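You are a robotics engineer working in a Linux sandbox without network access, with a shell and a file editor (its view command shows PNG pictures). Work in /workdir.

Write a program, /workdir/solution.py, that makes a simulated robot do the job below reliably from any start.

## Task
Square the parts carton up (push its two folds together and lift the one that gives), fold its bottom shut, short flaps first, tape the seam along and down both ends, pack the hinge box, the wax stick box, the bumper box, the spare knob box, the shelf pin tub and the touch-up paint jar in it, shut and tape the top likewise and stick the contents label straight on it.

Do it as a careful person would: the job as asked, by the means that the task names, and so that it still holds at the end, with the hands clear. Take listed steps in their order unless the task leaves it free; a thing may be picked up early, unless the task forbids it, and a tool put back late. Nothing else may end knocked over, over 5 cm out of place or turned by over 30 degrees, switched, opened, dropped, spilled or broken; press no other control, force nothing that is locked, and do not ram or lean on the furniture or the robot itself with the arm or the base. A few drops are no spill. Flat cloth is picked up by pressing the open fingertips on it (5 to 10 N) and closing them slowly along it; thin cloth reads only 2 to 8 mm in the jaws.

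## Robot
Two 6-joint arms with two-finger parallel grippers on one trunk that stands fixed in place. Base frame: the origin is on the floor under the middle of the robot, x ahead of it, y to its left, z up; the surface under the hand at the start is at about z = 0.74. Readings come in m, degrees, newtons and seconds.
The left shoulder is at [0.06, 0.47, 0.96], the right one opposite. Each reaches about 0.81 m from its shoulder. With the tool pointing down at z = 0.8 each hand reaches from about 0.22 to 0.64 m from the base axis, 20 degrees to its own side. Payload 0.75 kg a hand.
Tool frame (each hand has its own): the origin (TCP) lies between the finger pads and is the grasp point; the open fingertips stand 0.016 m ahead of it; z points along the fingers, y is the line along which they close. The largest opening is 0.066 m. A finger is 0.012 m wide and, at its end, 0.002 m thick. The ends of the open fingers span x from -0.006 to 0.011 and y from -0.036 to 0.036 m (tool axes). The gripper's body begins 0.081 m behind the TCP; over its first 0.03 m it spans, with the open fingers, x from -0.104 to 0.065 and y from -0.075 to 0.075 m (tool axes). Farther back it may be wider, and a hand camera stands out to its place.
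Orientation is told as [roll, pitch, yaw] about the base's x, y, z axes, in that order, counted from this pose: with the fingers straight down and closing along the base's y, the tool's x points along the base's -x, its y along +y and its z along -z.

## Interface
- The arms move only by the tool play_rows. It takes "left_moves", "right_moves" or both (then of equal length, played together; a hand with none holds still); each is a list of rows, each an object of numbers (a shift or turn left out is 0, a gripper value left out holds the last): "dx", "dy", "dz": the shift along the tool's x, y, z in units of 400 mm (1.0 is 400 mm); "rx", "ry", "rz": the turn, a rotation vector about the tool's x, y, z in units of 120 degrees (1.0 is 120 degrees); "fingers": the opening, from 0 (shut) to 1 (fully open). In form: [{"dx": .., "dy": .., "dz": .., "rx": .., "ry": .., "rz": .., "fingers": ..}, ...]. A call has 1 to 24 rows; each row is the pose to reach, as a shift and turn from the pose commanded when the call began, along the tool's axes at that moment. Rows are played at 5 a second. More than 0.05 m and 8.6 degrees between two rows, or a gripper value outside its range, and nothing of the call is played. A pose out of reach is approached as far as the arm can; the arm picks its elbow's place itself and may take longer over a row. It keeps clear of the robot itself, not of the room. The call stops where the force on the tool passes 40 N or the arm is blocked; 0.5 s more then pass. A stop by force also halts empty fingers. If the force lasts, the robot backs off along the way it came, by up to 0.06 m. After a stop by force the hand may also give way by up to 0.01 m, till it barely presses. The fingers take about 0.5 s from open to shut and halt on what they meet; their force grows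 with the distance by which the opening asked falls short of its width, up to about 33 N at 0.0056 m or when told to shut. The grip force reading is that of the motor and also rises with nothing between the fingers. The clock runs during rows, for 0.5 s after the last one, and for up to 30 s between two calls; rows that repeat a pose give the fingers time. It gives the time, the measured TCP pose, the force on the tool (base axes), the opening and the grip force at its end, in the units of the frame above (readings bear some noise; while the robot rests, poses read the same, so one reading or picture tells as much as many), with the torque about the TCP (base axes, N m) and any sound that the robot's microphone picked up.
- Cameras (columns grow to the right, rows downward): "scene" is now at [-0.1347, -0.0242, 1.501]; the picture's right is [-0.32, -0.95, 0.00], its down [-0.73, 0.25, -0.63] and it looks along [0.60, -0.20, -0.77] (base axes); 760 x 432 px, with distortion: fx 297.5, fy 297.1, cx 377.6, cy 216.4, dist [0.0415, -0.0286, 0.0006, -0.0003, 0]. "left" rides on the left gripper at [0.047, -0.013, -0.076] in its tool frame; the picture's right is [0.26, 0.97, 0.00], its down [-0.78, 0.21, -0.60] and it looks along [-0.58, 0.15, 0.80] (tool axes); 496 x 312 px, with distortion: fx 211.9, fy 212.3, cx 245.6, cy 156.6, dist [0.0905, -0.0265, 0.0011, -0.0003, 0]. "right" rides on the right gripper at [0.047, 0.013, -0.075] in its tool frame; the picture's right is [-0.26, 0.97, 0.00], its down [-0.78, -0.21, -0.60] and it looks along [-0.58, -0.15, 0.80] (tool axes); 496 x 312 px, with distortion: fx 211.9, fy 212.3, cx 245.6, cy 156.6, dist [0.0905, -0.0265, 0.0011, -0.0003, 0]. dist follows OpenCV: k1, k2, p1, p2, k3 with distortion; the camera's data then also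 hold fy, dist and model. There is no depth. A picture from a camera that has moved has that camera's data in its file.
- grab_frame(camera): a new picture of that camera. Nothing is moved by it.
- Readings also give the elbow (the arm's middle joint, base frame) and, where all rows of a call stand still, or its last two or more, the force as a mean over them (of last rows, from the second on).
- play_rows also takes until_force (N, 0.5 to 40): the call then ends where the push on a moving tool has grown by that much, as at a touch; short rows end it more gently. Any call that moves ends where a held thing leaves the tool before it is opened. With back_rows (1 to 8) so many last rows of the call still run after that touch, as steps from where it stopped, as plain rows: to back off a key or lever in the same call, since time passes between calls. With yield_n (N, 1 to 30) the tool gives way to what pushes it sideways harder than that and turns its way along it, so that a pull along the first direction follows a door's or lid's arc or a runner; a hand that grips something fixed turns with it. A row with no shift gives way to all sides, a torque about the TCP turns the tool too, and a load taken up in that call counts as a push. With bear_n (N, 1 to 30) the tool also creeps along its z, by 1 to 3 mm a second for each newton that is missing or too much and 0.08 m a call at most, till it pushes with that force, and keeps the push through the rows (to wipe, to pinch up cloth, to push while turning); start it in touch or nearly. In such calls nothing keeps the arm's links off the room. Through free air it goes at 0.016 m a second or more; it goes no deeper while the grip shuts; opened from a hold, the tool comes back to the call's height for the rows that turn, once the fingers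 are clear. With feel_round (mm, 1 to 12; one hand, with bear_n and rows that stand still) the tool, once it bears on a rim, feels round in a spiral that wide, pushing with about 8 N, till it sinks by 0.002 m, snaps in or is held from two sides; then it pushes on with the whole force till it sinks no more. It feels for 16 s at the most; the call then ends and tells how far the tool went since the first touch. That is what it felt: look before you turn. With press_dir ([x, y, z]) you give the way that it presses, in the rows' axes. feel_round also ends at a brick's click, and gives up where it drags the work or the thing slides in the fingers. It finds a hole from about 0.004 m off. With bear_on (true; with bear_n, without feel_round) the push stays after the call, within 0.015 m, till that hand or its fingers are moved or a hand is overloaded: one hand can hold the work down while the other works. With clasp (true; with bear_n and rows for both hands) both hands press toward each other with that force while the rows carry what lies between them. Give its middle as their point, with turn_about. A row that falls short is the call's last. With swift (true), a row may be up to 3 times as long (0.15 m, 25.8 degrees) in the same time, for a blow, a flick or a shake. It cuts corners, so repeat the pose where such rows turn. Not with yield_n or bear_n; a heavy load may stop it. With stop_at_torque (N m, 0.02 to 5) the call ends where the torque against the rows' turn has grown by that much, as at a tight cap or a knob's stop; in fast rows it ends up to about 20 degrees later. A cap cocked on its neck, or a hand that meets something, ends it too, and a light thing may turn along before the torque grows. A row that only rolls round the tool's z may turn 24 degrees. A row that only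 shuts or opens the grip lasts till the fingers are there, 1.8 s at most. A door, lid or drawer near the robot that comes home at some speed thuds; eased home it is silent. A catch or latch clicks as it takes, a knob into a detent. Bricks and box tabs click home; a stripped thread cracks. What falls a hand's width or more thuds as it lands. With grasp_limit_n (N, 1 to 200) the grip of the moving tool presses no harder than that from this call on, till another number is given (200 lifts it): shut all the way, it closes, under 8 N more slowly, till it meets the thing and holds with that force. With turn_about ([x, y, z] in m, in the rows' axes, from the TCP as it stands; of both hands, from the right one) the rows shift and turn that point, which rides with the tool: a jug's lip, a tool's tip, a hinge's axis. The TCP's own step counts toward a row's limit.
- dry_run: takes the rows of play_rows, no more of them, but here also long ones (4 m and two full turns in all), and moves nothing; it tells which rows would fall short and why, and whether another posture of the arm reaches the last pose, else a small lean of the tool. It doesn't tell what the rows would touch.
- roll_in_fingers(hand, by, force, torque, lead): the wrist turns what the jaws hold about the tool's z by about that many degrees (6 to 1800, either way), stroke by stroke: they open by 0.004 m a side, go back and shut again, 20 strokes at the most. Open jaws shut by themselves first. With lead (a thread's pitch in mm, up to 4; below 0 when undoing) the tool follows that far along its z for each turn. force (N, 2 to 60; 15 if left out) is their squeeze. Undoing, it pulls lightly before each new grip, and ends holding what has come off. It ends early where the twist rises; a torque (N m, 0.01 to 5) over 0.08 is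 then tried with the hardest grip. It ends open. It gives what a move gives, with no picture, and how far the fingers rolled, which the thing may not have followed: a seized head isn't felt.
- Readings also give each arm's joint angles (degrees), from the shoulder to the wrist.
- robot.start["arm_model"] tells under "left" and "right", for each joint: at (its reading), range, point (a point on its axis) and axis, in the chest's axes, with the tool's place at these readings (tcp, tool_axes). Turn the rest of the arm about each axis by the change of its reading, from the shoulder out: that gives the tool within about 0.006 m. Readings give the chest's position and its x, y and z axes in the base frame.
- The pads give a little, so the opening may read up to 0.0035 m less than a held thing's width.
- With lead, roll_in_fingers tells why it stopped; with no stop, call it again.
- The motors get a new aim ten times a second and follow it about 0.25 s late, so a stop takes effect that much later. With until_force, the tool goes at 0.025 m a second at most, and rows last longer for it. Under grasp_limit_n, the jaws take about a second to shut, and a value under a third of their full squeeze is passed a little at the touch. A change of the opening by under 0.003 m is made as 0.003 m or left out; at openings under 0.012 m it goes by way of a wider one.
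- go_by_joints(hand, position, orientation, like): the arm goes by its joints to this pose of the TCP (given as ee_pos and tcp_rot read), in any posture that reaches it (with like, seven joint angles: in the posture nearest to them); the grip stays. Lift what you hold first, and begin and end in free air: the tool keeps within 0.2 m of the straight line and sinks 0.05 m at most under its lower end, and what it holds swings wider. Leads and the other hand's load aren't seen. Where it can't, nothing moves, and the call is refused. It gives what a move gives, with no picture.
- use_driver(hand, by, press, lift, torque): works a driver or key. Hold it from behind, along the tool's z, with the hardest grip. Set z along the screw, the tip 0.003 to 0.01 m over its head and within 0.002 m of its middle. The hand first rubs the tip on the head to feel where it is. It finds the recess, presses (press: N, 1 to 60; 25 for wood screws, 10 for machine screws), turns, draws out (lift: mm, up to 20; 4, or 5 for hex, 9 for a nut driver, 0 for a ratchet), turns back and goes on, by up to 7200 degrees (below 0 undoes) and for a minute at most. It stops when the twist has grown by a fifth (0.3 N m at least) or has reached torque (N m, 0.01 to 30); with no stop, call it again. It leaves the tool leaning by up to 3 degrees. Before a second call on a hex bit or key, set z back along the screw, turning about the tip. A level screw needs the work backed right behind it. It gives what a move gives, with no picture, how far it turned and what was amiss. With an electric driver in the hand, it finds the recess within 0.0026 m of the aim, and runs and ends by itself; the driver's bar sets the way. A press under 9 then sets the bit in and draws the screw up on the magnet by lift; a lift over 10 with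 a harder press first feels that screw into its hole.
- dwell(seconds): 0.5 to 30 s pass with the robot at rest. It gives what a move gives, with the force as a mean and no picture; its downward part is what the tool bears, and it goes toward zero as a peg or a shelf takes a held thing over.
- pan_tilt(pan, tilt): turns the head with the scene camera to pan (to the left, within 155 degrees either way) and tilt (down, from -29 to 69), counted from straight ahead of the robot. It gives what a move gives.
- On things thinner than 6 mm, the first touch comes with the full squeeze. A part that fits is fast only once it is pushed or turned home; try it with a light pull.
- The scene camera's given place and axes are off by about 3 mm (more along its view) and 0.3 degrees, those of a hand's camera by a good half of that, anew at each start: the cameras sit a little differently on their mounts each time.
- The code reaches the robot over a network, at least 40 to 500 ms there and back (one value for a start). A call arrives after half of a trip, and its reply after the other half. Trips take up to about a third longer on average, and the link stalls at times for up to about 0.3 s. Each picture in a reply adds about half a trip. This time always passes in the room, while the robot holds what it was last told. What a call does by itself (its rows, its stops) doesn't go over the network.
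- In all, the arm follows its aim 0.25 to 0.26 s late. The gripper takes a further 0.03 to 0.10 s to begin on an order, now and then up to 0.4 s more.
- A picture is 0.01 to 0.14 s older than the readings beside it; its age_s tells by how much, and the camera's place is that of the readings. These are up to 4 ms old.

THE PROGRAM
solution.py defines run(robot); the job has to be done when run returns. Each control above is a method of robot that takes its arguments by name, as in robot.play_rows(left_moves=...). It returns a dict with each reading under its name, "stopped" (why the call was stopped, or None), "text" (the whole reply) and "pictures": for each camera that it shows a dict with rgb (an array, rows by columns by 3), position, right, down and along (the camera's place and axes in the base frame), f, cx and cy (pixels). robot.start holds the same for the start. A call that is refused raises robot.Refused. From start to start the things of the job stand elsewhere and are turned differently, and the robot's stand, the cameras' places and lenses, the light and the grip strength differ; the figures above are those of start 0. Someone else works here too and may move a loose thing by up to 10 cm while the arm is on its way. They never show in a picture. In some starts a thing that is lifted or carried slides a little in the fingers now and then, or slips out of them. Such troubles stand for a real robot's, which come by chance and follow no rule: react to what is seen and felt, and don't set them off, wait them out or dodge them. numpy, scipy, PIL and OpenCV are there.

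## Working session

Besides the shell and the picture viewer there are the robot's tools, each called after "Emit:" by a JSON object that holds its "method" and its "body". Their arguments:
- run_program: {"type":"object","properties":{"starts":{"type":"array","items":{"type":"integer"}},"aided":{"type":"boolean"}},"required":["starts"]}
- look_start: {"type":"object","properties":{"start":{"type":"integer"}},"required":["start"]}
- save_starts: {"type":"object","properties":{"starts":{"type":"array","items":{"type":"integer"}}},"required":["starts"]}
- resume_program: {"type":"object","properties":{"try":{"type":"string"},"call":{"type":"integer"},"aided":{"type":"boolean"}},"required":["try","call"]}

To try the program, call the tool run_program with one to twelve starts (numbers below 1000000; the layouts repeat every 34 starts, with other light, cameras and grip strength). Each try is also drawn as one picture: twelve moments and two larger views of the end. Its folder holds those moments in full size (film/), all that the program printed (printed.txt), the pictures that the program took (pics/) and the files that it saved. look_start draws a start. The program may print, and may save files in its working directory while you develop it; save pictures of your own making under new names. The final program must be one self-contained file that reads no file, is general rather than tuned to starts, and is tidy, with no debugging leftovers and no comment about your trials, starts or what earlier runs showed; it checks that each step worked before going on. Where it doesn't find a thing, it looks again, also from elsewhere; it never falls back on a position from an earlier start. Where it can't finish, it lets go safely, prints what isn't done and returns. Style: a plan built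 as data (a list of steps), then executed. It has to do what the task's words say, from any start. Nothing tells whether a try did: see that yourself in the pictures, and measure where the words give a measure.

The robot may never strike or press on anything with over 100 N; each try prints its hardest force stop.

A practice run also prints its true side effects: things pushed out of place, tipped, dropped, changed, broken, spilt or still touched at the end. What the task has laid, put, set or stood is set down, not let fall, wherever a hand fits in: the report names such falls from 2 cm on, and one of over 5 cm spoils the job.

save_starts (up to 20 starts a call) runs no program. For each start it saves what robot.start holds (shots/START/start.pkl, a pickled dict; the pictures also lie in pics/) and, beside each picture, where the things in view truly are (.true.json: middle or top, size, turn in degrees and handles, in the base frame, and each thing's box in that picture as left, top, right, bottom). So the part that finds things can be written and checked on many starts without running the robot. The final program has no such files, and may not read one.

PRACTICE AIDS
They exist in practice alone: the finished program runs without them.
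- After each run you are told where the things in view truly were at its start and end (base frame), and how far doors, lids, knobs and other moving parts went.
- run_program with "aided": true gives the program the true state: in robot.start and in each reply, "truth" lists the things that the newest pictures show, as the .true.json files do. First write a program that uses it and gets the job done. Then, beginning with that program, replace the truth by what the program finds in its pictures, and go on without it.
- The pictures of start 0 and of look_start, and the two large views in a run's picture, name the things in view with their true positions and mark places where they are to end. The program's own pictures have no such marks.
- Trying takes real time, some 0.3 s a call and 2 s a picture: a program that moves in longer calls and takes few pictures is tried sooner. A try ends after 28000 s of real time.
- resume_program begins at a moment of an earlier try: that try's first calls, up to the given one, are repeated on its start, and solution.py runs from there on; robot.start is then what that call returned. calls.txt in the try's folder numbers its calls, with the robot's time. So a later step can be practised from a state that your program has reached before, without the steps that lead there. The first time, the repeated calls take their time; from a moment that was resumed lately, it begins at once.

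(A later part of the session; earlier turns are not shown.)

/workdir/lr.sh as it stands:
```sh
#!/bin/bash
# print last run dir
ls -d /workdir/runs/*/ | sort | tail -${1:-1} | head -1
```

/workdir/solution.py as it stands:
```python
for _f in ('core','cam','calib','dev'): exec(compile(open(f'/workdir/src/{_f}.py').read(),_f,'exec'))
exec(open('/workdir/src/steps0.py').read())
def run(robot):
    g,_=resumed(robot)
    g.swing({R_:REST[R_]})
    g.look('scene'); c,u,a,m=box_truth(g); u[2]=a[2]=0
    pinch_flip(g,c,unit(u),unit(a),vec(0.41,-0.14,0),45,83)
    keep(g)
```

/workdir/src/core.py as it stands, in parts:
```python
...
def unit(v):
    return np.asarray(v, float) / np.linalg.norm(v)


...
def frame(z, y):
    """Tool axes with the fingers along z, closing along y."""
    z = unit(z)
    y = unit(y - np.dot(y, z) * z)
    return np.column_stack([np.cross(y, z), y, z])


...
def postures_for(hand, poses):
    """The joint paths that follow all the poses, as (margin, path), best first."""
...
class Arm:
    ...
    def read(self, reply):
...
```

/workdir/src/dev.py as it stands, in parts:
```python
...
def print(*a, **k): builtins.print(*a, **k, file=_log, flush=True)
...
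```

```bash
cd /workdir; cat src/cam.py src/calib.py src/dev.py src/steps0.py hdr.py sh.sh
```

```text
# ---------------------------------------------------------------- cameras

class View:
    """A picture with its camera model."""

    def __init__(self, picture):
        self.rgb = np.ascontiguousarray(picture["rgb"])
        self.height, self.width = self.rgb.shape[:2]
        self.p = np.array(picture["position"], float)
        u, _, vt = np.linalg.svd(np.column_stack([picture["right"], picture["down"], picture["along"]]))
        self.R = u @ vt
        self.f = vec(picture["f"], picture.get("fy", picture["f"]))
        self.centre = vec(picture["cx"], picture["cy"])
        self.dist = np.array(picture.get("dist", np.zeros(5)), float)

    def carry(self, old, new):
        """Move the camera with its hand from one tool pose to another."""
        R = new[1] @ old[1].T
        self.p, self.R = new[0] + R @ (self.p - old[0]), R @ self.R

    def adjusted(self, fix):
        """The camera pose after a small shift (mm) and turn (degrees) on its mount."""
        return self.p + self.R @ fix[:3] / 1000, self.R @ turned(fix[3:])

    def _distort(self, x, y):
        k1, k2, p1, p2, k3 = self.dist
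        r = np.minimum(x * x + y * y, 2.6)
        g = 1 + r * (k1 + r * (k2 + r * k3))
        return np.stack([x * g + 2 * p1 * x * y + p2 * (r + 2 * x * x),
                         y * g + p1 * (r + 2 * y * y) + 2 * p2 * x * y], -1)

    def project(self, points):
        c = (np.asarray(points, float) - self.p) @ self.R
        depth = np.maximum(c[..., 2], 1e-3)
        x, y = np.clip(c[..., 0] / depth, -4, 4), np.clip(c[..., 1] / depth, -4, 4)
        return np.where(c[..., 2:] > 0.01, self._distort(x, y) * self.f + self.centre, -1000.0)

    def local_rays(self, pixels):
        wanted = (np.asarray(pixels, float) - self.centre) / self.f
        n = wanted.copy()
        for _ in range(10):
            n = n + wanted - self._distort(n[..., 0], n[..., 1])
        return np.concatenate([n, np.ones_like(n[..., :1])], -1)

    def rays(self, pixels):
        return self.local_rays(pixels) @ self.R.T

    def on_plane(self, pixels, z):
        d = self.rays(pixels)
        return self.p + d * ((z - self.p[2]) / d[..., 2:])

    def shows(self, pixels, margin=2):
        return np.all((pixels > margin) & (pixels < vec(self.width, self.height) - 1 - margin), -1)

    def sample(self, image, pixels):
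        shape = pixels.shape[:-1]
        grid = np.clip(pixels, -10, 3000).astype(np.float32).reshape(shape[0], -1, 2)
        return cv2.remap(image, grid[..., 0], grid[..., 1], cv2.INTER_LINEAR).reshape(shape + image.shape[2:])

    def top_view(self, image, xs, ys, z=TABLE):
        """The image laid on a level plane; rows follow xs, columns ys."""
        x, y = np.meshgrid(xs, ys, indexing="ij")
        return self.sample(image, self.project(np.stack([x, y, np.full_like(x, z)], -1)))


# ---------------------------------------------------------------- calibration on the taped rectangle

MARK = vec(0.328, 0.438)


def blueness(view):
    rgb = view.rgb.astype(np.float32) + 6
    return cv2.GaussianBlur(np.log(rgb[..., 2] / rgb[..., 0]), (0, 0), 0.6)


def find_mark(view):
    """Middle of the blue rectangle on the bench, from a picture that shows most of it."""
    xs, ys = np.arange(0.0, 0.95, 0.003), np.arange(-0.9, 0.25, 0.003)
    top = view.top_view(blueness(view), xs, ys)
    half = np.round(MARK / 0.006).astype(int)
    template = np.zeros(2 * half + 1, np.float32)
    template[[0, -1], :] = template[:, [0, -1]] = 1
    ridges = [np.clip(np.minimum(top - np.roll(top, 6, axis), top - np.roll(top, -6, axis)), 0, 0.8) for axis in (0, 1)]
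    score = cv2.filter2D(np.maximum(*ridges), -1, template / template.sum())
    i, j = np.unravel_index(score.argmax(), score.shape)
    if score[i, j] < 0.15:
        raise Trouble("the marked work place is not in view")
    return vec(xs[i], ys[j])


def tape_sightings(view, mark, reach):
    """Rays to the middle line of the rectangle's tape, each with the outward normal of its side."""
    across = np.arange(-reach - 0.014, reach + 0.014, 0.0005)
    blue, bright = blueness(view), view.rgb.astype(np.float32).sum(2)
    rays, normals = [], []
    for normal, along in ((X, Y), (-X, Y), (Y, X), (-Y, X)):
        middle = np.r_[mark, TABLE] + normal * np.r_[MARK / 2, 0]
        points = middle + np.linspace(-0.46, 0.46, 26)[:, None] * along * np.r_[MARK, 0]
        pixels = view.project(points[:, None] + across[:, None] * normal)
        for point, b, light, seen in zip(points, view.sample(blue, pixels), view.sample(bright, pixels), view.shows(pixels)):
            if seen.sum() < 44:
                continue
            peak = np.argmax(np.where(seen & (light > 150), b, -9))
            base = np.percentile(b[seen], 25)
            level = (b[peak] + base) / 2
            low = high = peak
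            while low > 0 and b[low] > level:
                low -= 1
            while high < len(b) - 1 and b[high] > level:
                high += 1
            if b[peak] - base < 0.7 or low < 6 or high > len(b) - 7 or not seen[[low - 6, high + 6]].all():
                continue
            if max(b[low - 6], b[high + 6]) > base + 0.4:
                continue
            start = across[low] + 0.0005 * (level - b[low]) / (b[low + 1] - b[low])
            end = across[high] - 0.0005 * (level - b[high]) / (b[high - 1] - b[high])
            if 0.008 < end - start < 0.018:
                rays.append(view.local_rays(view.project(point + normal * (start + end) / 2)))
                normals.append(normal[:2])
    return np.reshape(rays, (-1, 3)), np.reshape(normals, (-1, 2))


def tape_misfit(pose, f, mark, rays, normals):
    """Distances in pixels between the sightings and the rectangle."""
    d = rays @ pose[1].T
    t = (TABLE - pose[0][2]) / d[:, 2]
    off = ((pose[0][:2] + d[:, :2] * t[:, None] - mark) * normals).sum(1) - np.abs(normals) @ MARK / 2
    return off / t * f / np.hypot(1, (d[:, :2] * normals).sum(1) / d[:, 2])


def fit_calibration(shots, mark):
    """Joint offsets, camera mount errors and the rectangle's middle that explain the shots (camera, view, joints)."""
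    slot = {"left": 0, "right": 6, "scene": 12}
    spread = np.r_[[1.0, 1.0, 1.0, 3.0, 3.0, 3.0] * 2, [2.0] * 3, [0.15] * 3, [2.0] * 3, [0.15] * 3,
                   [3.0] * 3, [0.3] * 3, 30, 30]
    given = [(view.p, view.R) for _, view, _ in shots]

    def place(x, k):
        camera, view, q = shots[k]
        view.p, view.R = given[k]
        if camera in HANDS:
            view.carry(fk(camera, q), fk(camera, q + np.radians(x[slot[camera]:][:6])))
        view.p, view.R = view.adjusted(x[12 + slot[camera]:][:6])
        return view

    def misfit(x, seen):
        parts = []
        for k in range(len(shots)):
            view = place(x, k)
            parts.append(tape_misfit((view.p, view.R), view.f[0], mark + x[30:] / 1000, *seen[k]))
        return np.concatenate(parts + [0.6 * x / spread])

    x = np.zeros(32)
    for reach, scale in ((0.06, 6.0), (0.03, 2.0), (0.012, 0.6), (0.008, 0.4)):
        seen = [tape_sightings(place(x, k), mark + x[30:] / 1000, reach) for k in range(len(shots))]
        x = least_squares(misfit, x, args=(seen,), loss="cauchy", f_scale=scale, x_scale=spread, max_nfev=25).x
    good = np.split(np.abs(misfit(x, seen)[:-32]) < 0.8, np.cumsum([len(s[0]) for s in seen])[:-1])
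    for (_, view, _), pose in zip(shots, given):
        view.p, view.R = pose
    return {"offset": {hand: np.radians(x[slot[hand]:][:6]) for hand in HANDS},
            "fix": {camera: x[12 + slot[camera]:][:6] for camera in slot},
            "mark": mark + x[30:] / 1000,
            "support": {camera: sum(g.sum() > 12 for g, shot in zip(good, shots) if shot[0] == camera) for camera in slot}}


REST = {"left": (vec(0.30, 0.42, 1.05), DOWN), "right": (vec(0.26, -0.66, 1.10), DOWN)}
CALIBRATION_POSES = {
    "left": [((0.51, 0.0, 0.95), (-40, 50, 80)), ((0.28, -0.09, 0.95), (-50, 60, 90)), ((0.32, 0.09, 0.95), (-180, 70, -90)),
             ((0.29, -0.12, 0.95), (-10, 20, 110)), ((0.36, -0.05, 0.98), (-130, 20, -110)),
             ((0.33, -0.03, 0.97), (-80, 40, -110)), ((0.28, -0.11, 0.96), (-100, 70, -110))],
    "right": [((0.27, -0.59, 0.96), (130, 70, 40)), ((0.49, -0.56, 0.96), (90, 40, 30)), ((0.28, -0.26, 0.96), (170, 80, 110)),
              ((0.29, -0.57, 1.03), (60, 40, 110)), ((0.29, -0.44, 1.0), (-50, 40, -100)),
              ((0.51, -0.16, 0.96), (-20, 90, 60)), ((0.46, -0.28, 0.97), (110, 40, -120))]}


def calibrate(rig):
    """Find the joint offsets and camera mounts from views of the rectangle; returns its middle."""
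    rig.swing(REST, {"left": 1, "right": 1})
    rig.call("pan_tilt", pan=-20, tilt=52)
    shots = [("scene", rig.look("scene"), None)]
    mark = find_mark(shots[0][1])
    for hand in HANDS:
        for p, angles in CALIBRATION_POSES[hand]:
            rig.swing({hand: (vec(*p), aim(*angles))})
            rig.call("dwell", seconds=0.5)
            shots.append((hand, rig.look(hand), rig.arm[hand].q))
        rig.swing({hand: REST[hand]})
    return fit_calibration(shots, mark)


def use_calibration(rig, fit):
    rig.camera_fix = fit["fix"]
    for hand, arm in rig.arm.items():
        arm.goal = arm.goal + fit["offset"][hand] - arm.offset
        arm.offset = fit["offset"][hand]
import builtins, pickle, os, json, glob, time
np.set_printoptions(precision=4, suppress=True, linewidth=170)
_log = open('log.txt', 'w')
def print(*a, **k): builtins.print(*a, **k, file=_log, flush=True)
TRUTH = {}
_call = Rig.call
def _dev_call(self, name, **kw):
    self.n = getattr(self, 'n', 0) + 1
    r = _call(self, name, **kw)
    self.fresh = {t['name'].replace('parts carton ', ''): t for t in r.get('truth', []) or []}
    TRUTH.update(self.fresh)
    if 'left_ee_pos' in r:
        odd = [l for l in r["text"].split("\n") if not l.startswith(("time_s", "left_", "right_", "chest", "head", "left joints", "right joints", "truth", "stops so far"))]
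        if odd: print("   >>", self.n, [o[:150] for o in odd])
    return r
Rig.call = _dev_call
def carton(g, tag=''):
    T = g.fresh; s = f'#{g.n} {tag} '
    if 'parts carton' in T: t = T['parts carton']; s += f"C{t['centre']} y{t['yaw']:.0f} t{t['tilt']} "
    for n, t in sorted(T.items(), key=lambda a: a[0].split()[1:]):
        if 'now' in t and (abs(t['now']) > 2.5 or 'wall' in n) and not (n == 'back wall' and 'left wall' in T): s += ''.join(w[0] for w in n.split()[:2]) + f"={t['now']:.0f} "
    print(s)
def show(g, h, tag=''):
    a = g.arm[h]
    print(f"#{g.n} {tag} {h[0]} p{a.pose[0].round(3)} e{((a.pose[0] - a.target[0]) * 1000).round(0)} dq{np.degrees(a.q - a.goal).round(1)} F{a.force.round(0)} o{a.opening}")
def start_id(robot):
    return int(os.getcwd().split('start')[-1].split('_')[0]) if 'start' in os.getcwd() else int(os.environ.get('START', 0))
def dev_rig(robot):
    g = Rig(robot); g.n = 0
    g.fresh = {t['name'].replace('parts carton ', ''): t for t in robot.start.get('truth', [])}; TRUTH.update(g.fresh)
    f = f'/workdir/cache/cal{start_id(robot)}.pkl'
    if os.path.exists(f): fit = pickle.load(open(f, 'rb'))
    else:
        fit = calibrate(g); pickle.dump(fit, open(f, 'wb')); print({k: v for k, v in fit.items() if k != 'offset'}, {h: np.degrees(v).round(2) for h, v in fit['offset'].items()})
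    use_calibration(g, fit); g.mark = fit['mark']
    return g
def keep(g, **extra):
    """state for resume_program"""
    st = {h: (a.sent, a.goal, a.trim, a.load) for h, a in g.arm.items()}
    pickle.dump((st, extra, g.n), open(f"/workdir/cache/st{start_id(None)}_{g.reply['time_s']:.1f}.pkl", 'wb')); print('KEEP call', g.n, 'time', g.reply['time_s'], list(extra))
def resumed(robot):
    g = dev_rig(robot); f = f"/workdir/cache/st{start_id(None)}_{robot.start['time_s']:.1f}.pkl"
    if not os.path.exists(f): print('no kept state', f); return g, {}
    st, extra, g.n = pickle.load(open(f, 'rb'))
    for h, a in g.arm.items(): a.sent, a.goal, a.trim, a.load = st[h]
    return g, extra
def flat_frame():
    """A = middle of left fold on the table, u = along walls to the right fold, a = toward the top flaps"""
    f = TRUTH['front bottom flap']; u = -unit(f['axis']); a = unit(np.cross(Z, u))
    m = np.array(f['pivot']) + 0.051 * a; m[2] = TABLE
    return m - 0.12 * u, u, a
def devpick(g, h, n, s):
    t=TRUTH[n]; c=np.array(t['centre']); c[2]=max(c[2],0.759)
    az=azimuth(c-SHOULDER[h]); yaw=az+wrap(t['yaw']-az,180) if 'box' in n else az
    for tilt in range(0,50,5):
        R=rot(np.cross(heading(az),Z),tilt)@rot(Z,yaw)@DOWN
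        try:
            if min(joint_margin(ik(h,c+d*Z,R)) for d in (0,0.08))>8: break
        except Trouble: pass
    g.swing({h:(c+0.08*Z,R)},{h:1}); g.settle(h); g.go(h,c,step=0.015); g.settle(h)
    print(n, g.grip(h,0)); g.go(h,c+0.08*Z)
    R2=rot(Z,-yaw if 'box' in n else -az)@R; p=vec(*s,c[2])
    g.swing({h:(p+0.08*Z,R2)}); g.settle(h); g.go(h,p,step=0.015); g.grip(h,1); g.go(h,p+0.08*Z); print(TRUTH[n]['centre'])
def watch(g, n=8, dt=0.5):
    for k in range(n): g.call('dwell', seconds=dt); carton(g, f"t={g.reply['time_s']:.1f}")
def keepview(g, cam, name):
    v = g.look(cam); pickle.dump(v.__dict__, open(f'view_{name}.pkl', 'wb')); return v
ROLLER = vec(0.2376, -0.0348, 0)
def gun_axes(s, lean):
    c, sn = np.cos(np.radians(lean)), np.sin(np.radians(lean))
    ex = -(c * Z + sn * s); ey = -(c * s - sn * Z)
    return np.column_stack([ex, ey, np.cross(ex, ey)])
def gun_tool(grip, roller, s, lean):
    G = gun_axes(s, lean); return roller + G @ (grip[0] - ROLLER), G @ grip[1]
def gun_state(g, grip, tag=''):
    p, R = g.pose('right'); G = R @ grip[1].T; o = p - G @ grip[0]; t = g.fresh.get('red tape gun')
    s = f"#{g.n} {tag} roller{(o + G @ ROLLER).round(3)} e{((p - g.target('right')[0]) * 1000).round(0)} dq{np.degrees(g.arm['right'].q - g.arm['right'].goal).round(1)} F{g.arm['right'].force.round(0)} o{g.arm['right'].opening}"
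    if t: s += f" slip h{(G.T @ (t['handles'][0] - o) * 1000).round(0)} c{((G.T @ (t['centre'] - o) - [.0934, .017, 0]) * 1000).round(0)} tilt {t['tilt']} vs {np.degrees(np.arccos(G[2,2])):.1f}"
    print(s)
def dev_take_gun(g, beta, at=0.05, depth=0.006):
    h = 'right'; grip = (vec(at, 0, -depth), aim(0, 90 - beta))
    for k in range(2):
        t = TRUTH['red tape gun']; G = rot(Z, t['yaw']); P = t['handles'][0] + G @ grip[0]; R = G @ grip[1]
        g.swing({h: (P + 0.08 * Z, R)}, {h: 0.62}); g.look(h)
    g.settle(h); g.go(h, P + 0.04 * Z); g.settle(h); g.go(h, P, step=0.015); print('grip', g.grip(h, 0)); gun_state(g, grip)
    g.arm[h].load = (5.5, grip[1].T @ (vec(0.11, 0.01, 0) - grip[0]))
    return grip, (P, R)
def tip(p, R): return p - 0.016 * R[:, 2], R
def fork(u, down, side=1):
    z = -np.cos(np.radians(down)) * u - np.sin(np.radians(down)) * Z
    n = np.cross(np.cross(z, Z), z); return frame(z, side * n), unit(n)
def box_truth(g):
    """centre, u (left->right wall), a (bottom->top), m (front->back wall) from whatever is in view"""
    T = g.fresh; th = np.radians(next((T[n]['now'] if n != 'back wall' else 180 - T[n]['now'] for n in ('left wall', 'right wall', 'back wall') if n in T), 90))
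    e = 0.1725 * vec(np.cos(th), 0, np.sin(th)); P, Q = [], []
    mid = {'front': -e / 2, 'back': e / 2, 'left': vec(-0.1225, 0, 0), 'right': vec(0.1225, 0, 0)}
    for n, t in T.items():
        w = n.split()
        if n == 'parts carton': P.append(mid['front']); Q.append(t['centre'])
        elif w[-1] == 'wall': P.append(mid[w[0]]); Q.append(t['centre'])
        elif w[-1] == 'flap': P.append(mid[w[0]] + vec(0, (0.051 if w[0] in ('front', 'back') else 0.047) * (1 if w[1] == 'top' else -1), 0)); Q.append(t['pivot'])
    P, Q = np.array(P), np.array(Q); r, res = Rotation.align_vectors(Q - Q.mean(0), P - P.mean(0)); R = r.as_matrix()
    c = Q.mean(0) - R @ P.mean(0); print(f'   box c{c.round(3)} u{R[:,0].round(2)} a{R[:,1].round(2)} th{np.degrees(th):.0f} n{len(P)} res{res*1000:.1f}')
    return c, R[:, 0], R[:, 1], R[:, 2]
L_, R_ = 'left', 'right'
def square(g, A, u, top=138, side=1):
    B = A + 0.24 * u
    stop = aim(azimuth(u) + 15, 48, -90)
    def radial(th): return np.cos(np.radians(th)) * u + np.sin(np.radians(th)) * Z
    def poke(th, push, down=45, press=0.0, lift=0.0):
        R = aim(azimuth(-u), down, side * 28)
        low = R[:, 1] * -np.sign(R[:, 1] @ (Z - u))
        edge = B + 0.004 * Z + (0.17 - press) * radial(th) - push * u + lift * Z
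        return edge + 0.006 * R[:, 0] - 0.034 * low - 0.016 * R[:, 2], R
    g.swing({L_: tip(A - 0.015 * u + 0.04 * Z, stop), R_: poke(2, -0.015, lift=0.04)}, {L_: 0, R_: 1})
    g.trace({L_: [tip(A - 0.014 * u - 0.001 * Z, stop)], R_: [poke(2, -0.014, lift=-0.003)]}, step=0.015)
    g.trace({L_: [tip(A + 0.006 * u - 0.001 * Z, stop)], R_: [poke(2, 0.012, lift=-0.003)]}, step=0.006); show(g, L_); show(g, R_); carton(g)
    g.trace({R_: [poke(8, 0.012), poke(14, 0.012), poke(20, 0.008)]}, step=0.01); show(g, R_); carton(g)
    g.trace({R_: [poke(th, 0.004, np.interp(th, [40, 80], [45, 80])) for th in range(30, 81, 10)]}, step=0.015); show(g, R_); carton(g); g.look('scene')
    g.go(R_, *poke(85, 0.0, 88, lift=-0.002)); show(g, R_); carton(g); g.look('scene')
    g.trace({L_: [tip(A - 0.04 * u + 0.02 * Z, stop), tip(A - 0.15 * u + 0.2 * Z, stop)]}); show(g, R_); carton(g)
    for ths in ((95, 105), (115, 125), (top,)):
        g.trace({R_: [poke(th, 0, 88, lift=-0.002) for th in ths]}, step=0.015); show(g, R_); carton(g)
    g.look('scene'); watch(g, 1, 1)
    g.trace({R_: [poke(th, 0, 88, lift=np.interp(th, [100, 130], [0.004, 0])) for th in range(130, 99, -10)] + [poke(95, 0, 88, lift=0.05)]}, step=0.015); show(g, R_); carton(g); g.look('scene')
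def clasp_pose(c, u, side_axis, spread_axis, sign, gap, lean=25):
    """sign +1: left hand (points along u). side_axis: the way the fingers lean"""
    z = np.cos(np.radians(lean)) * sign * u + np.sin(np.radians(lean)) * side_axis
    R = frame(z, spread_axis)
    if R[:, 0] @ side_axis < 0: R = frame(z, -spread_axis)
    return tip(c - sign * (0.1245 + gap) * u + 0.006 * R[:, 0], R)
def prepare(g, h, poses, fingers=None):
    found = postures_for(h, poses); now = g.arm[h].goal
    m, path = max(found, key=lambda f: min(f[0], 12) - np.abs(f[1][0] - now).sum())
    print('  prepare', h, [round(f[0]) for f in found], np.degrees(path[0]).round())
    if fingers is not None: g.grip(h, fingers, 2)
    t = g.reply['time_s']; g.by_joints(h, path[0]); show(g, h, f"dt={g.reply['time_s'] - t:.1f}")
def flip90(g, c, u, a, to, squeeze=0.013):
    def both(c, T, gap): return {L_: [clasp_pose(c, u, T @ a, T @ Z, 1, gap)], R_: [clasp_pose(c, u, T @ a, T @ Z, -1, gap)]}
    I = np.eye(3); c = c + 0.01 * Z
    ways = {L_: [], R_: []}
    for ph in range(0, 91, 10):
        T = rot(np.cross(Z, a), ph); k = ph / 90; s, co = np.sin(np.radians(ph)), np.cos(np.radians(ph))
        p = c * (1 - k) + to * k; p[2] = TABLE + 0.098 * co + 0.136 * s + 0.025
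        for h, w in both(p, T, -squeeze).items(): ways[h] += w
    for h in HANDS: prepare(g, h, both(c + 0.16 * Z, I, 0.05)[h] + both(c, I, 0.025)[h] + ways[h], 1)
    g.trace(both(c, I, 0.025)); g.settle(L_); g.settle(R_)
    g.trace(both(c, I, -squeeze), step=0.01); show(g, L_); show(g, R_); carton(g); g.look('scene')
    for k in range(0, 10, 2):
        g.trace({h: w[k:k + 2] for h, w in ways.items()}, step=0.012, turn=4); box_truth(g)
        if (g.pose(R_)[0] - g.target(R_)[0]) @ u < 0.004:
            print('lost'); g.trace({h: [(g.target(h)[0] + s * 0.05 * u, g.target(h)[1])] for h, s in ((L_, -1), (R_, 1))}); g.look('scene'); return False
    g.look('scene')
    p[2] = TABLE + 0.136 - 0.002
    g.trace(both(p, T, -squeeze), step=0.006); show(g, L_); show(g, R_); carton(g)
    g.trace(both(p, T, 0.03), step=0.015); carton(g); g.look('scene'); box_truth(g); return True
def pinch_flip(g, c, u, a, to, yaw, th=85):
    h = L_; local = vec(0.085 * np.cos(np.radians(th)) - 0.055, -0.111, 0.086); C0 = np.column_stack([u, a, Z])
    z = unit(vec(1, 1, 0)); Rl = frame(z, Z)
    if Rl[1, 0] < 0: Rl = frame(z, -Z)
    def pose(c, C, back=0): return c + C @ (local - back * z), C @ Rl
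    way = []
    for ph in range(0, 91, 10):
        k = ph / 90; s, co = np.sin(np.radians(ph)), np.cos(np.radians(ph))
        p = c * (1 - k) + to * k; p[2] = TABLE + 0.089 * co + 0.136 * s + 0.05
        way.append(pose(p, rot(Z, yaw * k) @ rot(np.cross(Z, a), ph) @ C0))
    start = pose(c, C0, 0.07)
    prepare(g, h, [(start[0] + 0.08 * Z, start[1]), start, pose(c, C0)] + way, 0.6)
    g.go(h, *start); g.settle(h); g.go(h, *pose(c, C0), step=0.015); g.settle(h); carton(g); print('grip', g.grip(h, 0)); carton(g); g.look('scene')
    for k in range(0, 10, 2):
        g.trace({h: way[k:k + 2]}, step=0.02); show(g, h); box_truth(g); carton(g)
    g.look('scene')
    for dz in (-0.02, -0.02, -0.012): g.shift(h, dz * Z); show(g, h); box_truth(g); carton(g)
    g.look('scene')
for _f in ('core','cam','calib','dev'): exec(compile(open(f'/workdir/src/{_f}.py').read(),_f,'exec'))
#!/bin/bash
# sh.sh N cols scale : log + montage of last N pics
cd /workdir; d=$(./lr.sh); cut -c1-${W:-200} $d/log.txt; [ -n "$1" ] && python3 mont.py /tmp/a.png ${2:-3} ${3:-0.7} $(ls $d/pics/*.png | tail -$1)
```

View /workdir/start0/pics/000_scene.png

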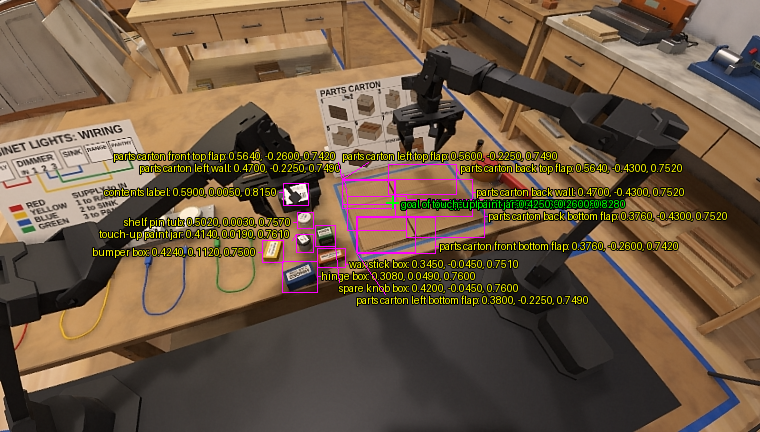

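```bash
cd /workdir; cat tools.py mock.py mont.py crop.py; python3 - <<'E'
import json
t=json.load(open('shots/0/pics/000_scene.true.json')) if __import__('os').path.exists('shots/0/pics/000_scene.true.json') else None
import glob
print(glob.glob('shots/0/**',recursive=True))
for x in (t if isinstance(t,list) else t.get('things',t)): print(x)
E
```

```text
import pickle,json,glob,sys,os
from PIL import Image
for _f in ('core','cam'): exec(open(f'/workdir/src/{_f}.py').read())
def loadpic(f):
    d=json.load(open(f.replace('.png','.json'))); d['rgb']=np.array(Image.open(f).convert('RGB')); return d
def truth0(s): return {t['name']:t for c in('left','right','scene') for t in json.load(open(f'/workdir/shots/{s}/pics/000_{c}.true.json'))['things']}
def save(im,f='/tmp/a.png'): Image.fromarray(np.ascontiguousarray(im)).save(f)
def lastrun(k=1): return sorted(glob.glob('/workdir/runs/*/'))[-k]
np.set_printoptions(precision=4,suppress=True,linewidth=170)
def joints_of(h,r): return np.radians(np.delete(r[h+'_joint angles'],2))*([-1,1,1,-1,1,-1] if h=='left' else 1)
def loadview(f):
    v=View.__new__(View); v.__dict__.update(pickle.load(open(f,'rb'))); return v
"""kinematic dry check of solution.py: python3 mock.py [start]"""
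import sys,pickle,json,os,runpy,copy,glob
exec(open('/workdir/src/core.py').read())
class Mock:
    class Refused(Exception): pass
    def __init__(s,n):
        s.start=pickle.load(open(f'/workdir/shots/{n}/start.pkl','rb'))
        s.start['truth']=[t for c in('scene','left','right') for t in json.load(open(f'/workdir/shots/{n}/pics/000_{c}.true.json'))['things']]
        s.start['truth'].append({'name': 'red tape gun', 'centre': [0.494, -0.681, 0.769], 'yaw': 10.0, 'tilt': 0,'handles': [[0.405, -0.714, 0.769]]})
        s.r=dict(s.start); A={h:Arm(h,s.r) for h in HANDS}; s.P={h:A[h].reading for h in A}; s.Q={h:A[h].angles for h in A}; s.n=0
    def play_rows(s,**k):
        s.n+=1
        for h in SHOULDER:
            p0,R0=s.P[h]
            for row in k.get(h+'_moves',[]):
                p=p0+R0@vec(*[row.get(a,0) for a in('dx','dy','dz')])*.4;R=R0@turned(vec(*[row.get(a,0) for a in('rx','ry','rz')])*120)
                q=ik(h,p,R,s.Q[h])
                if (q<JOINT_RANGE[:,0]).any() or (q>JOINT_RANGE[:,1]).any() or np.abs(q-s.Q[h]).max()>0.6: print('MOCK: bad row call',s.n,h,p,np.degrees(q).round())
                s.P[h]=p,R;s.Q[h]=q
            q=np.degrees(s.Q[h]); 
            if h=='left': q[[0,3,5]]*=-1
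            s.r[h+'_ee_pos']=s.P[h][0];s.r[h+'_tcp_rot']=Rotation.from_matrix(s.P[h][1]@DOWN.T).as_euler('xyz',degrees=True);s.r[h+'_joint angles']=np.insert(q,2,0)
        s.r['text']='time_s';s.r['time_s']=-1.0; return dict(s.r)
    def __getattr__(s,n):
        def f(**k): s.n+=1; return dict(s.r)
        return f
os.makedirs('/tmp/mock',exist_ok=True);os.chdir('/tmp/mock');n=int(sys.argv[1]) if len(sys.argv)>1 else 0;os.environ['START']=str(n)
runpy.run_path('/workdir/solution.py')['run'](Mock(n));print('mock ok')
import sys
from PIL import Image, ImageDraw
# usage: mont.py out cols scale files...
out,cols,sc=sys.argv[1],int(sys.argv[2]),float(sys.argv[3])
ims=[Image.open(f).convert('RGB') for f in sys.argv[4:]]
w=max(int(i.width*sc) for i in ims);h=max(int(i.height*sc) for i in ims)
W=Image.new('RGB',(w*cols,h*((len(ims)+cols-1)//cols)))
for k,(i,f) in enumerate(zip(ims,sys.argv[4:])):
    i=i.resize((int(i.width*sc),int(i.height*sc)),Image.LANCZOS); ImageDraw.Draw(i).text((3,3),f.split('/')[-1],fill=(255,255,0))
    W.paste(i,(w*(k%cols),h*(k//cols)))
W.save(out)
"""crop.py x0 y0 x1 y1 scale cols files... -> /tmp/a.png"""
import sys
from PIL import Image, ImageDraw
x0,y0,x1,y1=map(int,sys.argv[1:5]); s=float(sys.argv[5]); c=int(sys.argv[6]); fs=sys.argv[7:]
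w,h=int((x1-x0)*s),int((y1-y0)*s); o=Image.new('RGB',(w*min(c,len(fs)),h*((len(fs)+c-1)//c)))
for i,f in enumerate(fs):
    im=Image.open(f).convert('RGB').crop((x0,y0,x1,y1)).resize((w,h),Image.BICUBIC); ImageDraw.Draw(im).text((2,2),f.split('/')[-1],fill='yellow'); o.paste(im,(i%c*w,i//c*h))
o.save('/tmp/a.png')
['shots/0/', 'shots/0/start.pkl', 'shots/0/pics', 'shots/0/pics/000_scene.png', 'shots/0/pics/000_left.json', 'shots/0/pics/000_left.png', 'shots/0/pics/000_scene.json', 'shots/0/pics/000_scene.true.json', 'shots/0/pics/000_right.true.json', 'shots/0/pics/000_right.png', 'shots/0/pics/000_left.true.json', 'shots/0/pics/000_right.json']
{'name': 'hinge box', 'centre': [0.308, 0.049, 0.76], 'size': [0.078, 0.044, 0.04], 'yaw': 97.0, 'tilt': 0, 'foot_top_z': [0.74, 0.78], 'box': [282, 261, 317, 292]}
{'name': 'parts carton inside', 'top': [0.425, -0.26, 0.828], 'size': [0.228, 0.158], 'yaw': -90.0}
{'name': 'wax stick box', 'centre': [0.345, -0.045, 0.751], 'size': [0.075, 0.032, 0.022], 'yaw': -89.0, 'tilt': 0, 'foot_top_z': [0.74, 0.762], 'box': [317, 248, 345, 267]}
{'name': 'bumper box', 'centre': [0.424, 0.112, 0.75], 'size': [0.062, 0.04, 0.02], 'yaw': 159.0, 'tilt': 0, 'foot_top_z': [0.74, 0.76], 'box': [262, 240, 283, 262]}
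{'name': 'spare knob box', 'centre': [0.42, -0.045, 0.76], 'size': [0.046, 0.042, 0.04], 'yaw': -89.0, 'tilt': 0, 'foot_top_z': [0.74, 0.78], 'box': [315, 225, 335, 246]}
{'name': 'shelf pin tub', 'centre': [0.502, 0.003, 0.757], 'size': [0.041, 0.041, 0.034], 'yaw': 146.0, 'tilt': 0, 'foot_top_z': [0.74, 0.774], 'box': [297, 212, 313, 228]}
{'name': 'touch-up paint jar', 'centre': [0.414, 0.019, 0.761], 'size': [0.041, 0.041, 0.042], 'yaw': -159.0, 'tilt': 0, 'foot_top_z': [0.74, 0.782], 'box': [296, 234, 313, 252]}
{'name': 'contents label', 'centre': [0.59, 0.005, 0.815], 'size': [0.076, 0.114, 0.0], 'yaw': -90.0, 'tilt': 0, 'foot_top_z': [0.814, 0.816], 'box': [283, 183, 308, 205]}
{'name': 'parts carton front bottom flap', 'centre': [0.376, -0.26, 0.742], 'handles': [[0.341, -0.221, 0.742]], 'moves': 'turns', 'axis': [0.0, 1.0, 0.0], 'pivot': [0.419, -0.26, 0.742], 'now': 0.0, 'shut_open': [90.0, 0.0], 'box': [357, 217, 435, 253]}
{'name': 'parts carton left bottom flap', 'centre': [0.38, -0.225, 0.749], 'handles': [[0.345, -0.252, 0.75]], 'moves': 'turns', 'axis': [0.0, -1.0, 0.03], 'pivot': [0.423, -0.225, 0.749], 'now': 0.0, 'shut_open': [90.0, 0.0], 'box': [356, 216, 415, 252]}
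{'name': 'parts carton back bottom flap', 'centre': [0.376, -0.43, 0.752], 'handles': [[0.341, -0.469, 0.752]], 'moves': 'turns', 'axis': [0.0, -1.0, 0.0], 'pivot': [0.419, -0.43, 0.752], 'now': 0.0, 'shut_open': [90.0, 0.0], 'box': [406, 199, 484, 237]}
{'name': 'parts carton left wall', 'centre': [0.47, -0.225, 0.749], 'moves': 'turns', 'axis': [-1.0, 0.0, 0.0], 'pivot': [0.47, -0.31, 0.75], 'now': 2.0, 'shut_open': [90.0, 0.0], 'box': [347, 196, 406, 230]}
{'name': 'parts carton back wall', 'centre': [0.47, -0.43, 0.752], 'moves': 'turns', 'axis': [-1.0, 0.0, 0.0], 'pivot': [0.47, -0.55, 0.75], 'now': 178.0, 'shut_open': [90.0, 0.0], 'box': [395, 179, 472, 216]}
{'name': 'parts carton left top flap', 'centre': [0.56, -0.225, 0.749], 'handles': [[0.595, -0.225, 0.749]], 'moves': 'turns', 'axis': [0.0, 1.0, -0.03], 'pivot': [0.517, -0.225, 0.749], 'now': 0.0, 'shut_open': [90.0, 0.0], 'box': [342, 179, 394, 208]}
{'name': 'parts carton front top flap', 'centre': [0.564, -0.26, 0.742], 'handles': [[0.599, -0.26, 0.742]], 'moves': 'turns', 'axis': [0.0, -1.0, 0.0], 'pivot': [0.521, -0.26, 0.742], 'now': 0.0, 'shut_open': [90.0, 0.0], 'box': [342, 180, 395, 204]}
{'name': 'parts carton back top flap', 'centre': [0.564, -0.43, 0.752], 'handles': [[0.599, -0.43, 0.752]], 'moves': 'turns', 'axis': [0.0, 1.0, 0.0], 'pivot': [0.521, -0.43, 0.752], 'now': 0.0, 'shut_open': [90.0, 0.0], 'box': [388, 164, 456, 194]}
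```

```bash
cd /workdir; ls runs | tr '\n' ' '; ls pics | head; mkdir -p /tmp/w; cd /tmp/w; cat > t1.py <<'E'
import os; os.environ['START']='0'
exec(open('/workdir/hdr.py').read()); exec(open('/workdir/src/steps0.py').read())
import builtins; print=builtins.print
def ways(c,u,a,to,yaw,off,lift,th=83,zdir=(1,1,0)):
    local = vec(0.085 * np.cos(np.radians(th)) - off, -0.111, 0.086); C0 = np.column_stack([u, a, Z])
    z = unit(vec(*zdir)); Rl = frame(z, Z)
    if Rl[1, 0] < 0: Rl = frame(z, -Z)
    def pose(c, C, back=0): return c + C @ (local - back * z), C @ Rl
    way = []
    for ph in range(0, 91, 10):
        k = ph / 90; s, co = np.sin(np.radians(ph)), np.cos(np.radians(ph))
        p = c * (1 - k) + to * k; p[2] = TABLE + 0.089 * co + 0.136 * s + lift
        way.append(pose(p, rot(Z, yaw * k) @ rot(np.cross(Z, a), ph) @ C0))
    start = pose(c, C0, 0.07)
    return [(start[0] + 0.08 * Z, start[1]), start, pose(c, C0)] + way
c=vec(.393,-.234,.828)
for off in (.055,.07,.085):
  for to in ((.41,-.14),(.41,-.1)):
    for yaw in (0,45):
      for lift in (.02,.05):
        try: m=postures_for('left',ways(c,-Y,X,vec(*to,0),yaw,off,lift))[0][0]
        except Trouble as e: m=-1
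        print(off,to,yaw,lift,round(m))
E
python3 t1.py
```

```text
002_start0 003_start0 004_start0 005_start0 006_start0 007_start0 008_start0 008_start13 008_start4 009_start0 010_start0 011_start0 012_start0 013_start0 014_start0 015_start0 016_start0 017_start0 018_start0 019_start0 020_start0 021_start0 022_start0 023_start0 024_start0 025_start0 026_start0 027_start0 028_start0 029_start0 030_start0 031_start0 032_start0 0.055 (0.41, -0.14) 0 0.02 -1
0.055 (0.41, -0.14) 0 0.05 -1
0.055 (0.41, -0.14) 45 0.02 16
0.055 (0.41, -0.14) 45 0.05 5
0.055 (0.41, -0.1) 0 0.02 -1
0.055 (0.41, -0.1) 0 0.05 -1
0.055 (0.41, -0.1) 45 0.02 16
0.055 (0.41, -0.1) 45 0.05 16
0.07 (0.41, -0.14) 0 0.02 -1
0.07 (0.41, -0.14) 0 0.05 -1
0.07 (0.41, -0.14) 45 0.02 18
0.07 (0.41, -0.14) 45 0.05 18
0.07 (0.41, -0.1) 0 0.02 7
0.07 (0.41, -0.1) 0 0.05 -1
0.07 (0.41, -0.1) 45 0.02 18
0.07 (0.41, -0.1) 45 0.05 18
0.085 (0.41, -0.14) 0 0.02 -1
0.085 (0.41, -0.14) 0 0.05 -1
0.085 (0.41, -0.14) 45 0.02 20
0.085 (0.41, -0.14) 45 0.05 20
0.085 (0.41, -0.1) 0 0.02 12
0.085 (0.41, -0.1) 0 0.05 5
0.085 (0.41, -0.1) 45 0.02 20
0.085 (0.41, -0.1) 45 0.05 20
```

```bash
cd /workdir; sed -i 's/np.cos(np.radians(th)) - 0.055, -0.111/np.cos(np.radians(th)) - 0.07, -0.111/; s/0.136 \* s + 0.05$/0.136 * s + 0.04/' src/steps0.py; sed -i 's/vec(0.41,-0.14,0)/vec(0.41,-0.12,0)/' solution.py; sed -i 's/for dz in (-0.02, -0.02, -0.012)/for dz in (-0.015, -0.015, -0.012)/' src/steps0.py; tail -20 src/steps0.py | head -10
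```

```text
    g.trace(both(p, T, -squeeze), step=0.006); show(g, L_); show(g, R_); carton(g)
    g.trace(both(p, T, 0.03), step=0.015); carton(g); g.look('scene'); box_truth(g); return True
def pinch_flip(g, c, u, a, to, yaw, th=85):
    h = L_; local = vec(0.085 * np.cos(np.radians(th)) - 0.07, -0.111, 0.086); C0 = np.column_stack([u, a, Z])
    z = unit(vec(1, 1, 0)); Rl = frame(z, Z)
    if Rl[1, 0] < 0: Rl = frame(z, -Z)
    def pose(c, C, back=0): return c + C @ (local - back * z), C @ Rl
    way = []
    for ph in range(0, 91, 10):
        k = ph / 90; s, co = np.sin(np.radians(ph)), np.cos(np.radians(ph))
```

Emit:
{"method": "resume_program", "body": {"try": "025_start0", "call": 131, "aided": true}}

```text
start 0: the program ran to its end; ended at 263 s after 22 calls; force stops 0; side effects: spares carton back bottom is still touched; spares carton left bottom is still touched; picture: runs/033_start0/film.png
truly, at the start (base frame, m): hinge box middle [0.308, 0.049, 0.76], turned 97.0 degrees; parts carton inside top [0.425, -0.26, 0.828], turned -90.0 degrees; wax stick box middle [0.345, -0.045, 0.751], turned -89.0 degrees; bumper box middle [0.424, 0.112, 0.75], turned 159.0 degrees; spare knob box middle [0.42, -0.045, 0.76], turned -89.0 degrees; shelf pin tub middle [0.502, 0.003, 0.757], turned 146.0 degrees; touch-up paint jar middle [0.414, 0.019, 0.761], turned -159.0 degrees; contents label middle [0.59, 0.005, 0.815], turned -90.0 degrees; parts carton front bottom flap middle [0.376, -0.26, 0.742], turned to 0.0 degrees (shut 90.0, open 0.0); parts carton left bottom flap middle [0.38, -0.225, 0.749], turned to 0.0 degrees (shut 90.0, open 0.0); parts carton back bottom flap middle [0.376, -0.43, 0.752], turned to 0.0 degrees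 (shut 90.0, open 0.0); parts carton left wall middle [0.47, -0.225, 0.749], turned to 2.0 degrees (shut 90.0, open 0.0); parts carton back wall middle [0.47, -0.43, 0.752], turned to 178.0 degrees (shut 90.0, open 0.0); parts carton left top flap middle [0.56, -0.225, 0.749], turned to 0.0 degrees (shut 90.0, open 0.0); parts carton front top flap middle [0.564, -0.26, 0.742], turned to 0.0 degrees (shut 90.0, open 0.0); parts carton back top flap middle [0.564, -0.43, 0.752], turned to 0.0 degrees (shut 90.0, open 0.0)
truly, at the end (base frame, m): parts carton middle [0.337, -0.17, 0.878], turned -44.0 degrees; hinge box middle [0.361, 0.094, 0.76], turned 98.0 degrees; parts carton inside top [0.397, -0.107, 0.922], turned -44.0 degrees; wax stick box middle [0.393, 0.407, 0.751], turned 1.0 degrees; bumper box middle [0.358, 0.311, 0.75], turned -179.0 degrees; spare knob box middle [0.355, 0.499, 0.76], turned 0.0 degrees; shelf pin tub middle [0.456, 0.499, 0.757], turned -165.0 degrees; touch-up paint jar middle [0.446, 0.31, 0.761], turned -106.0 degrees; contents label middle [0.59, 0.005, 0.815], turned -90.0 degrees; parts carton back bottom flap middle [0.474, -0.065, 0.972], turned to 0.4 degrees (shut 90.0, open 0.0); parts carton left bottom flap middle [0.318, -0.031, 0.966], turned to -0.9 degrees (shut 90.0, open 0.0); parts carton back wall middle [0.475, -0.065, 0.878], turned to 99.1 degrees (shut 90.0, open 0.0); parts carton left wall middle [0.319, -0.032, 0.876], turned to 80.9 degrees (shut 90.0, open 0.0); parts carton front bottom flap middle [0.336, -0.169, 0.971], turned to 0.5 degrees (shut 90.0, open 0.0); parts carton right bottom flap middle [0.492, -0.202, 0.969], turned to 0.0 degrees (shut 90.0, open 0.0); parts carton back top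 flap middle [0.476, -0.066, 0.784], turned to -0.3 degrees (shut 90.0, open 0.0)
truly, parts that move: parts carton front bottom flap turns from 90 (shut) to 0 (open) degrees: 0 at the start, 0 to 0.5 on the way, 0.5 at the end; parts carton left bottom flap turns from 90 (shut) to 0 (open) degrees: 0 at the start, -0.9 to 0 on the way, -0.9 at the end; parts carton back bottom flap turns from 90 (shut) to 0 (open) degrees: 0 at the start, -2.4 to 1.7 on the way, 0.4 at the end; parts carton left wall turns from 90 (shut) to 0 (open) degrees: 2 at the start, 2 to 82.9 on the way, 80.9 at the end; parts carton back wall turns from 90 (shut) to 0 (open) degrees: 178 at the start, 97.1 to 178 on the way, 99.1 at the end; parts carton left top flap turns from 90 (shut) to 0 (open) degrees: 0 at the start, 0 to 0 on the way, 0 at the end; parts carton front top flap turns from 90 (shut) to 0 (open) degrees: 0 at the start, 0 to 0 on the way, 0 at the end; parts carton back top flap turns from 90 (shut) to 0 (open) degrees: 0 at the start, -0.4 to 0 on the way, -0.3 at the end
```

```bash
cd /workdir; ./sh.sh 4 2 0.9
```

```text
   box c[ 0.393 -0.235  0.828] u[ 0.01 -1.    0.  ] a[1.   0.01 0.  ] th83 n6 res1.4
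  prepare left [18] [-86.  34.  92. 124.  54. -48.]
#135 dt=3.9 l p[ 0.229 -0.126  0.988] e[-2.  2. -6.] dq[-0.3  0.   0.5 -1.  -0.3 -0. ] F[-0. 10.  4.] o0.04
#141  C[0.393, -0.224, 0.742] y-90 t0 lw=82 
grip 0.0022
#142  C[0.393, -0.223, 0.742] y-90 t0 lw=82 
#144  l p[ 0.296 -0.173  0.982] e[  1.  -1. -13.] dq[ 0.   1.2 -0.2 -0.   0.  -0.3] F[  3. -13.  -4.] o0.0026
   box c[ 0.393 -0.221  0.876] u[ 0.09 -1.   -0.02] a[ 0.98  0.1  -0.19] th82 n9 res2.8
#144  C[0.375, -0.209, 0.791] y-85 t11 lw=82 
#145  l p[ 0.332 -0.155  1.041] e[  1.  -2. -14.] dq[-0.   1.4 -0.4  0.1  0.4 -0.1] F[-0.  1. -5.] o0.0026
   box c[ 0.397 -0.194  0.907] u[ 0.27 -0.96 -0.02] a[ 0.82  0.24 -0.51] th82 n9 res2.1
#145  C[0.351, -0.194, 0.834] y-74 t31 lw=82 
#146  l p[ 0.372 -0.119  1.07 ] e[  0.   1. -12.] dq[-0.   0.5  0.9  0.3  0.  -0.5] F[ 1. -7. -1.] o0.0026
   box c[ 0.399 -0.166  0.925] u[ 0.43 -0.9  -0.02] a[ 0.58  0.29 -0.76] th82 n9 res2.8
#146  C[0.334, -0.184, 0.869] y-65 t50 lw=82 
#147  l p[ 0.408 -0.071  1.059] e[  2.   1. -13.] dq[ 0.1  0.9  0.3  0.3  0.2 -0.3] F[-1.  4. -6.] o0.0022
   box c[ 0.406 -0.139  0.918] u[ 0.59 -0.81 -0.01] a[ 0.3   0.23 -0.93] th82 n9 res2.5
#147  C[0.334, -0.177, 0.886] y-54 t68 lw=82 
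#148  l p[ 0.429 -0.014  1.014] e[  2.   3. -13.] dq[ 0.3  0.8  0.7  0.4  0.  -0.1] F[ 2. -1. -4.] o0.0022
   box c[ 0.408 -0.112  0.892] u[ 0.72 -0.7  -0.01] a[ 0.04  0.06 -1.  ] th82 n9 res2.6
#148  C[0.34, -0.166, 0.886] y-44 t86 lw=82 
#150  l p[ 0.428 -0.013  1.004] e[ 0.  4. -8.] dq[ 0.2  0.2  0.9  0.2 -0.1  0. ] F[-4.  6. -6.] o0.0022
   box c[ 0.407 -0.112  0.882] u[ 0.72 -0.7  -0.01] a[ 0.04  0.05 -1.  ] th82 n8 res2.7
#150  C[0.339, -0.166, 0.877] y-44 t87 lw=82 
#151  l p[ 0.429 -0.014  0.993] e[ 1.  3. -4.] dq[ 0.2  0.2  0.  -0.   0.5  0.2] F[-5.  7. -4.] o0.0022
   box c[ 0.406 -0.116  0.876] u[ 0.72 -0.69 -0.  ] a[ 0.  0. -1.] th82 n8 res2.2
#151  C[0.338, -0.17, 0.877] y-44 t90 lw=82 
#152  l p[ 0.429 -0.016  0.993] e[2. 1. 8.] dq[ 0.2 -0.5 -0.4 -0.2  0.3  0.1] F[-1.  2.  2.] o0.0026
   box c[ 0.405 -0.118  0.877] u[ 0.72 -0.7   0.01] a[ 0.01 -0.   -1.  ] th81 n8 res2.2
#152  C[0.336, -0.17, 0.877] y-44 t90 lw=81 
KEEP call 153 time 262.6 []
```

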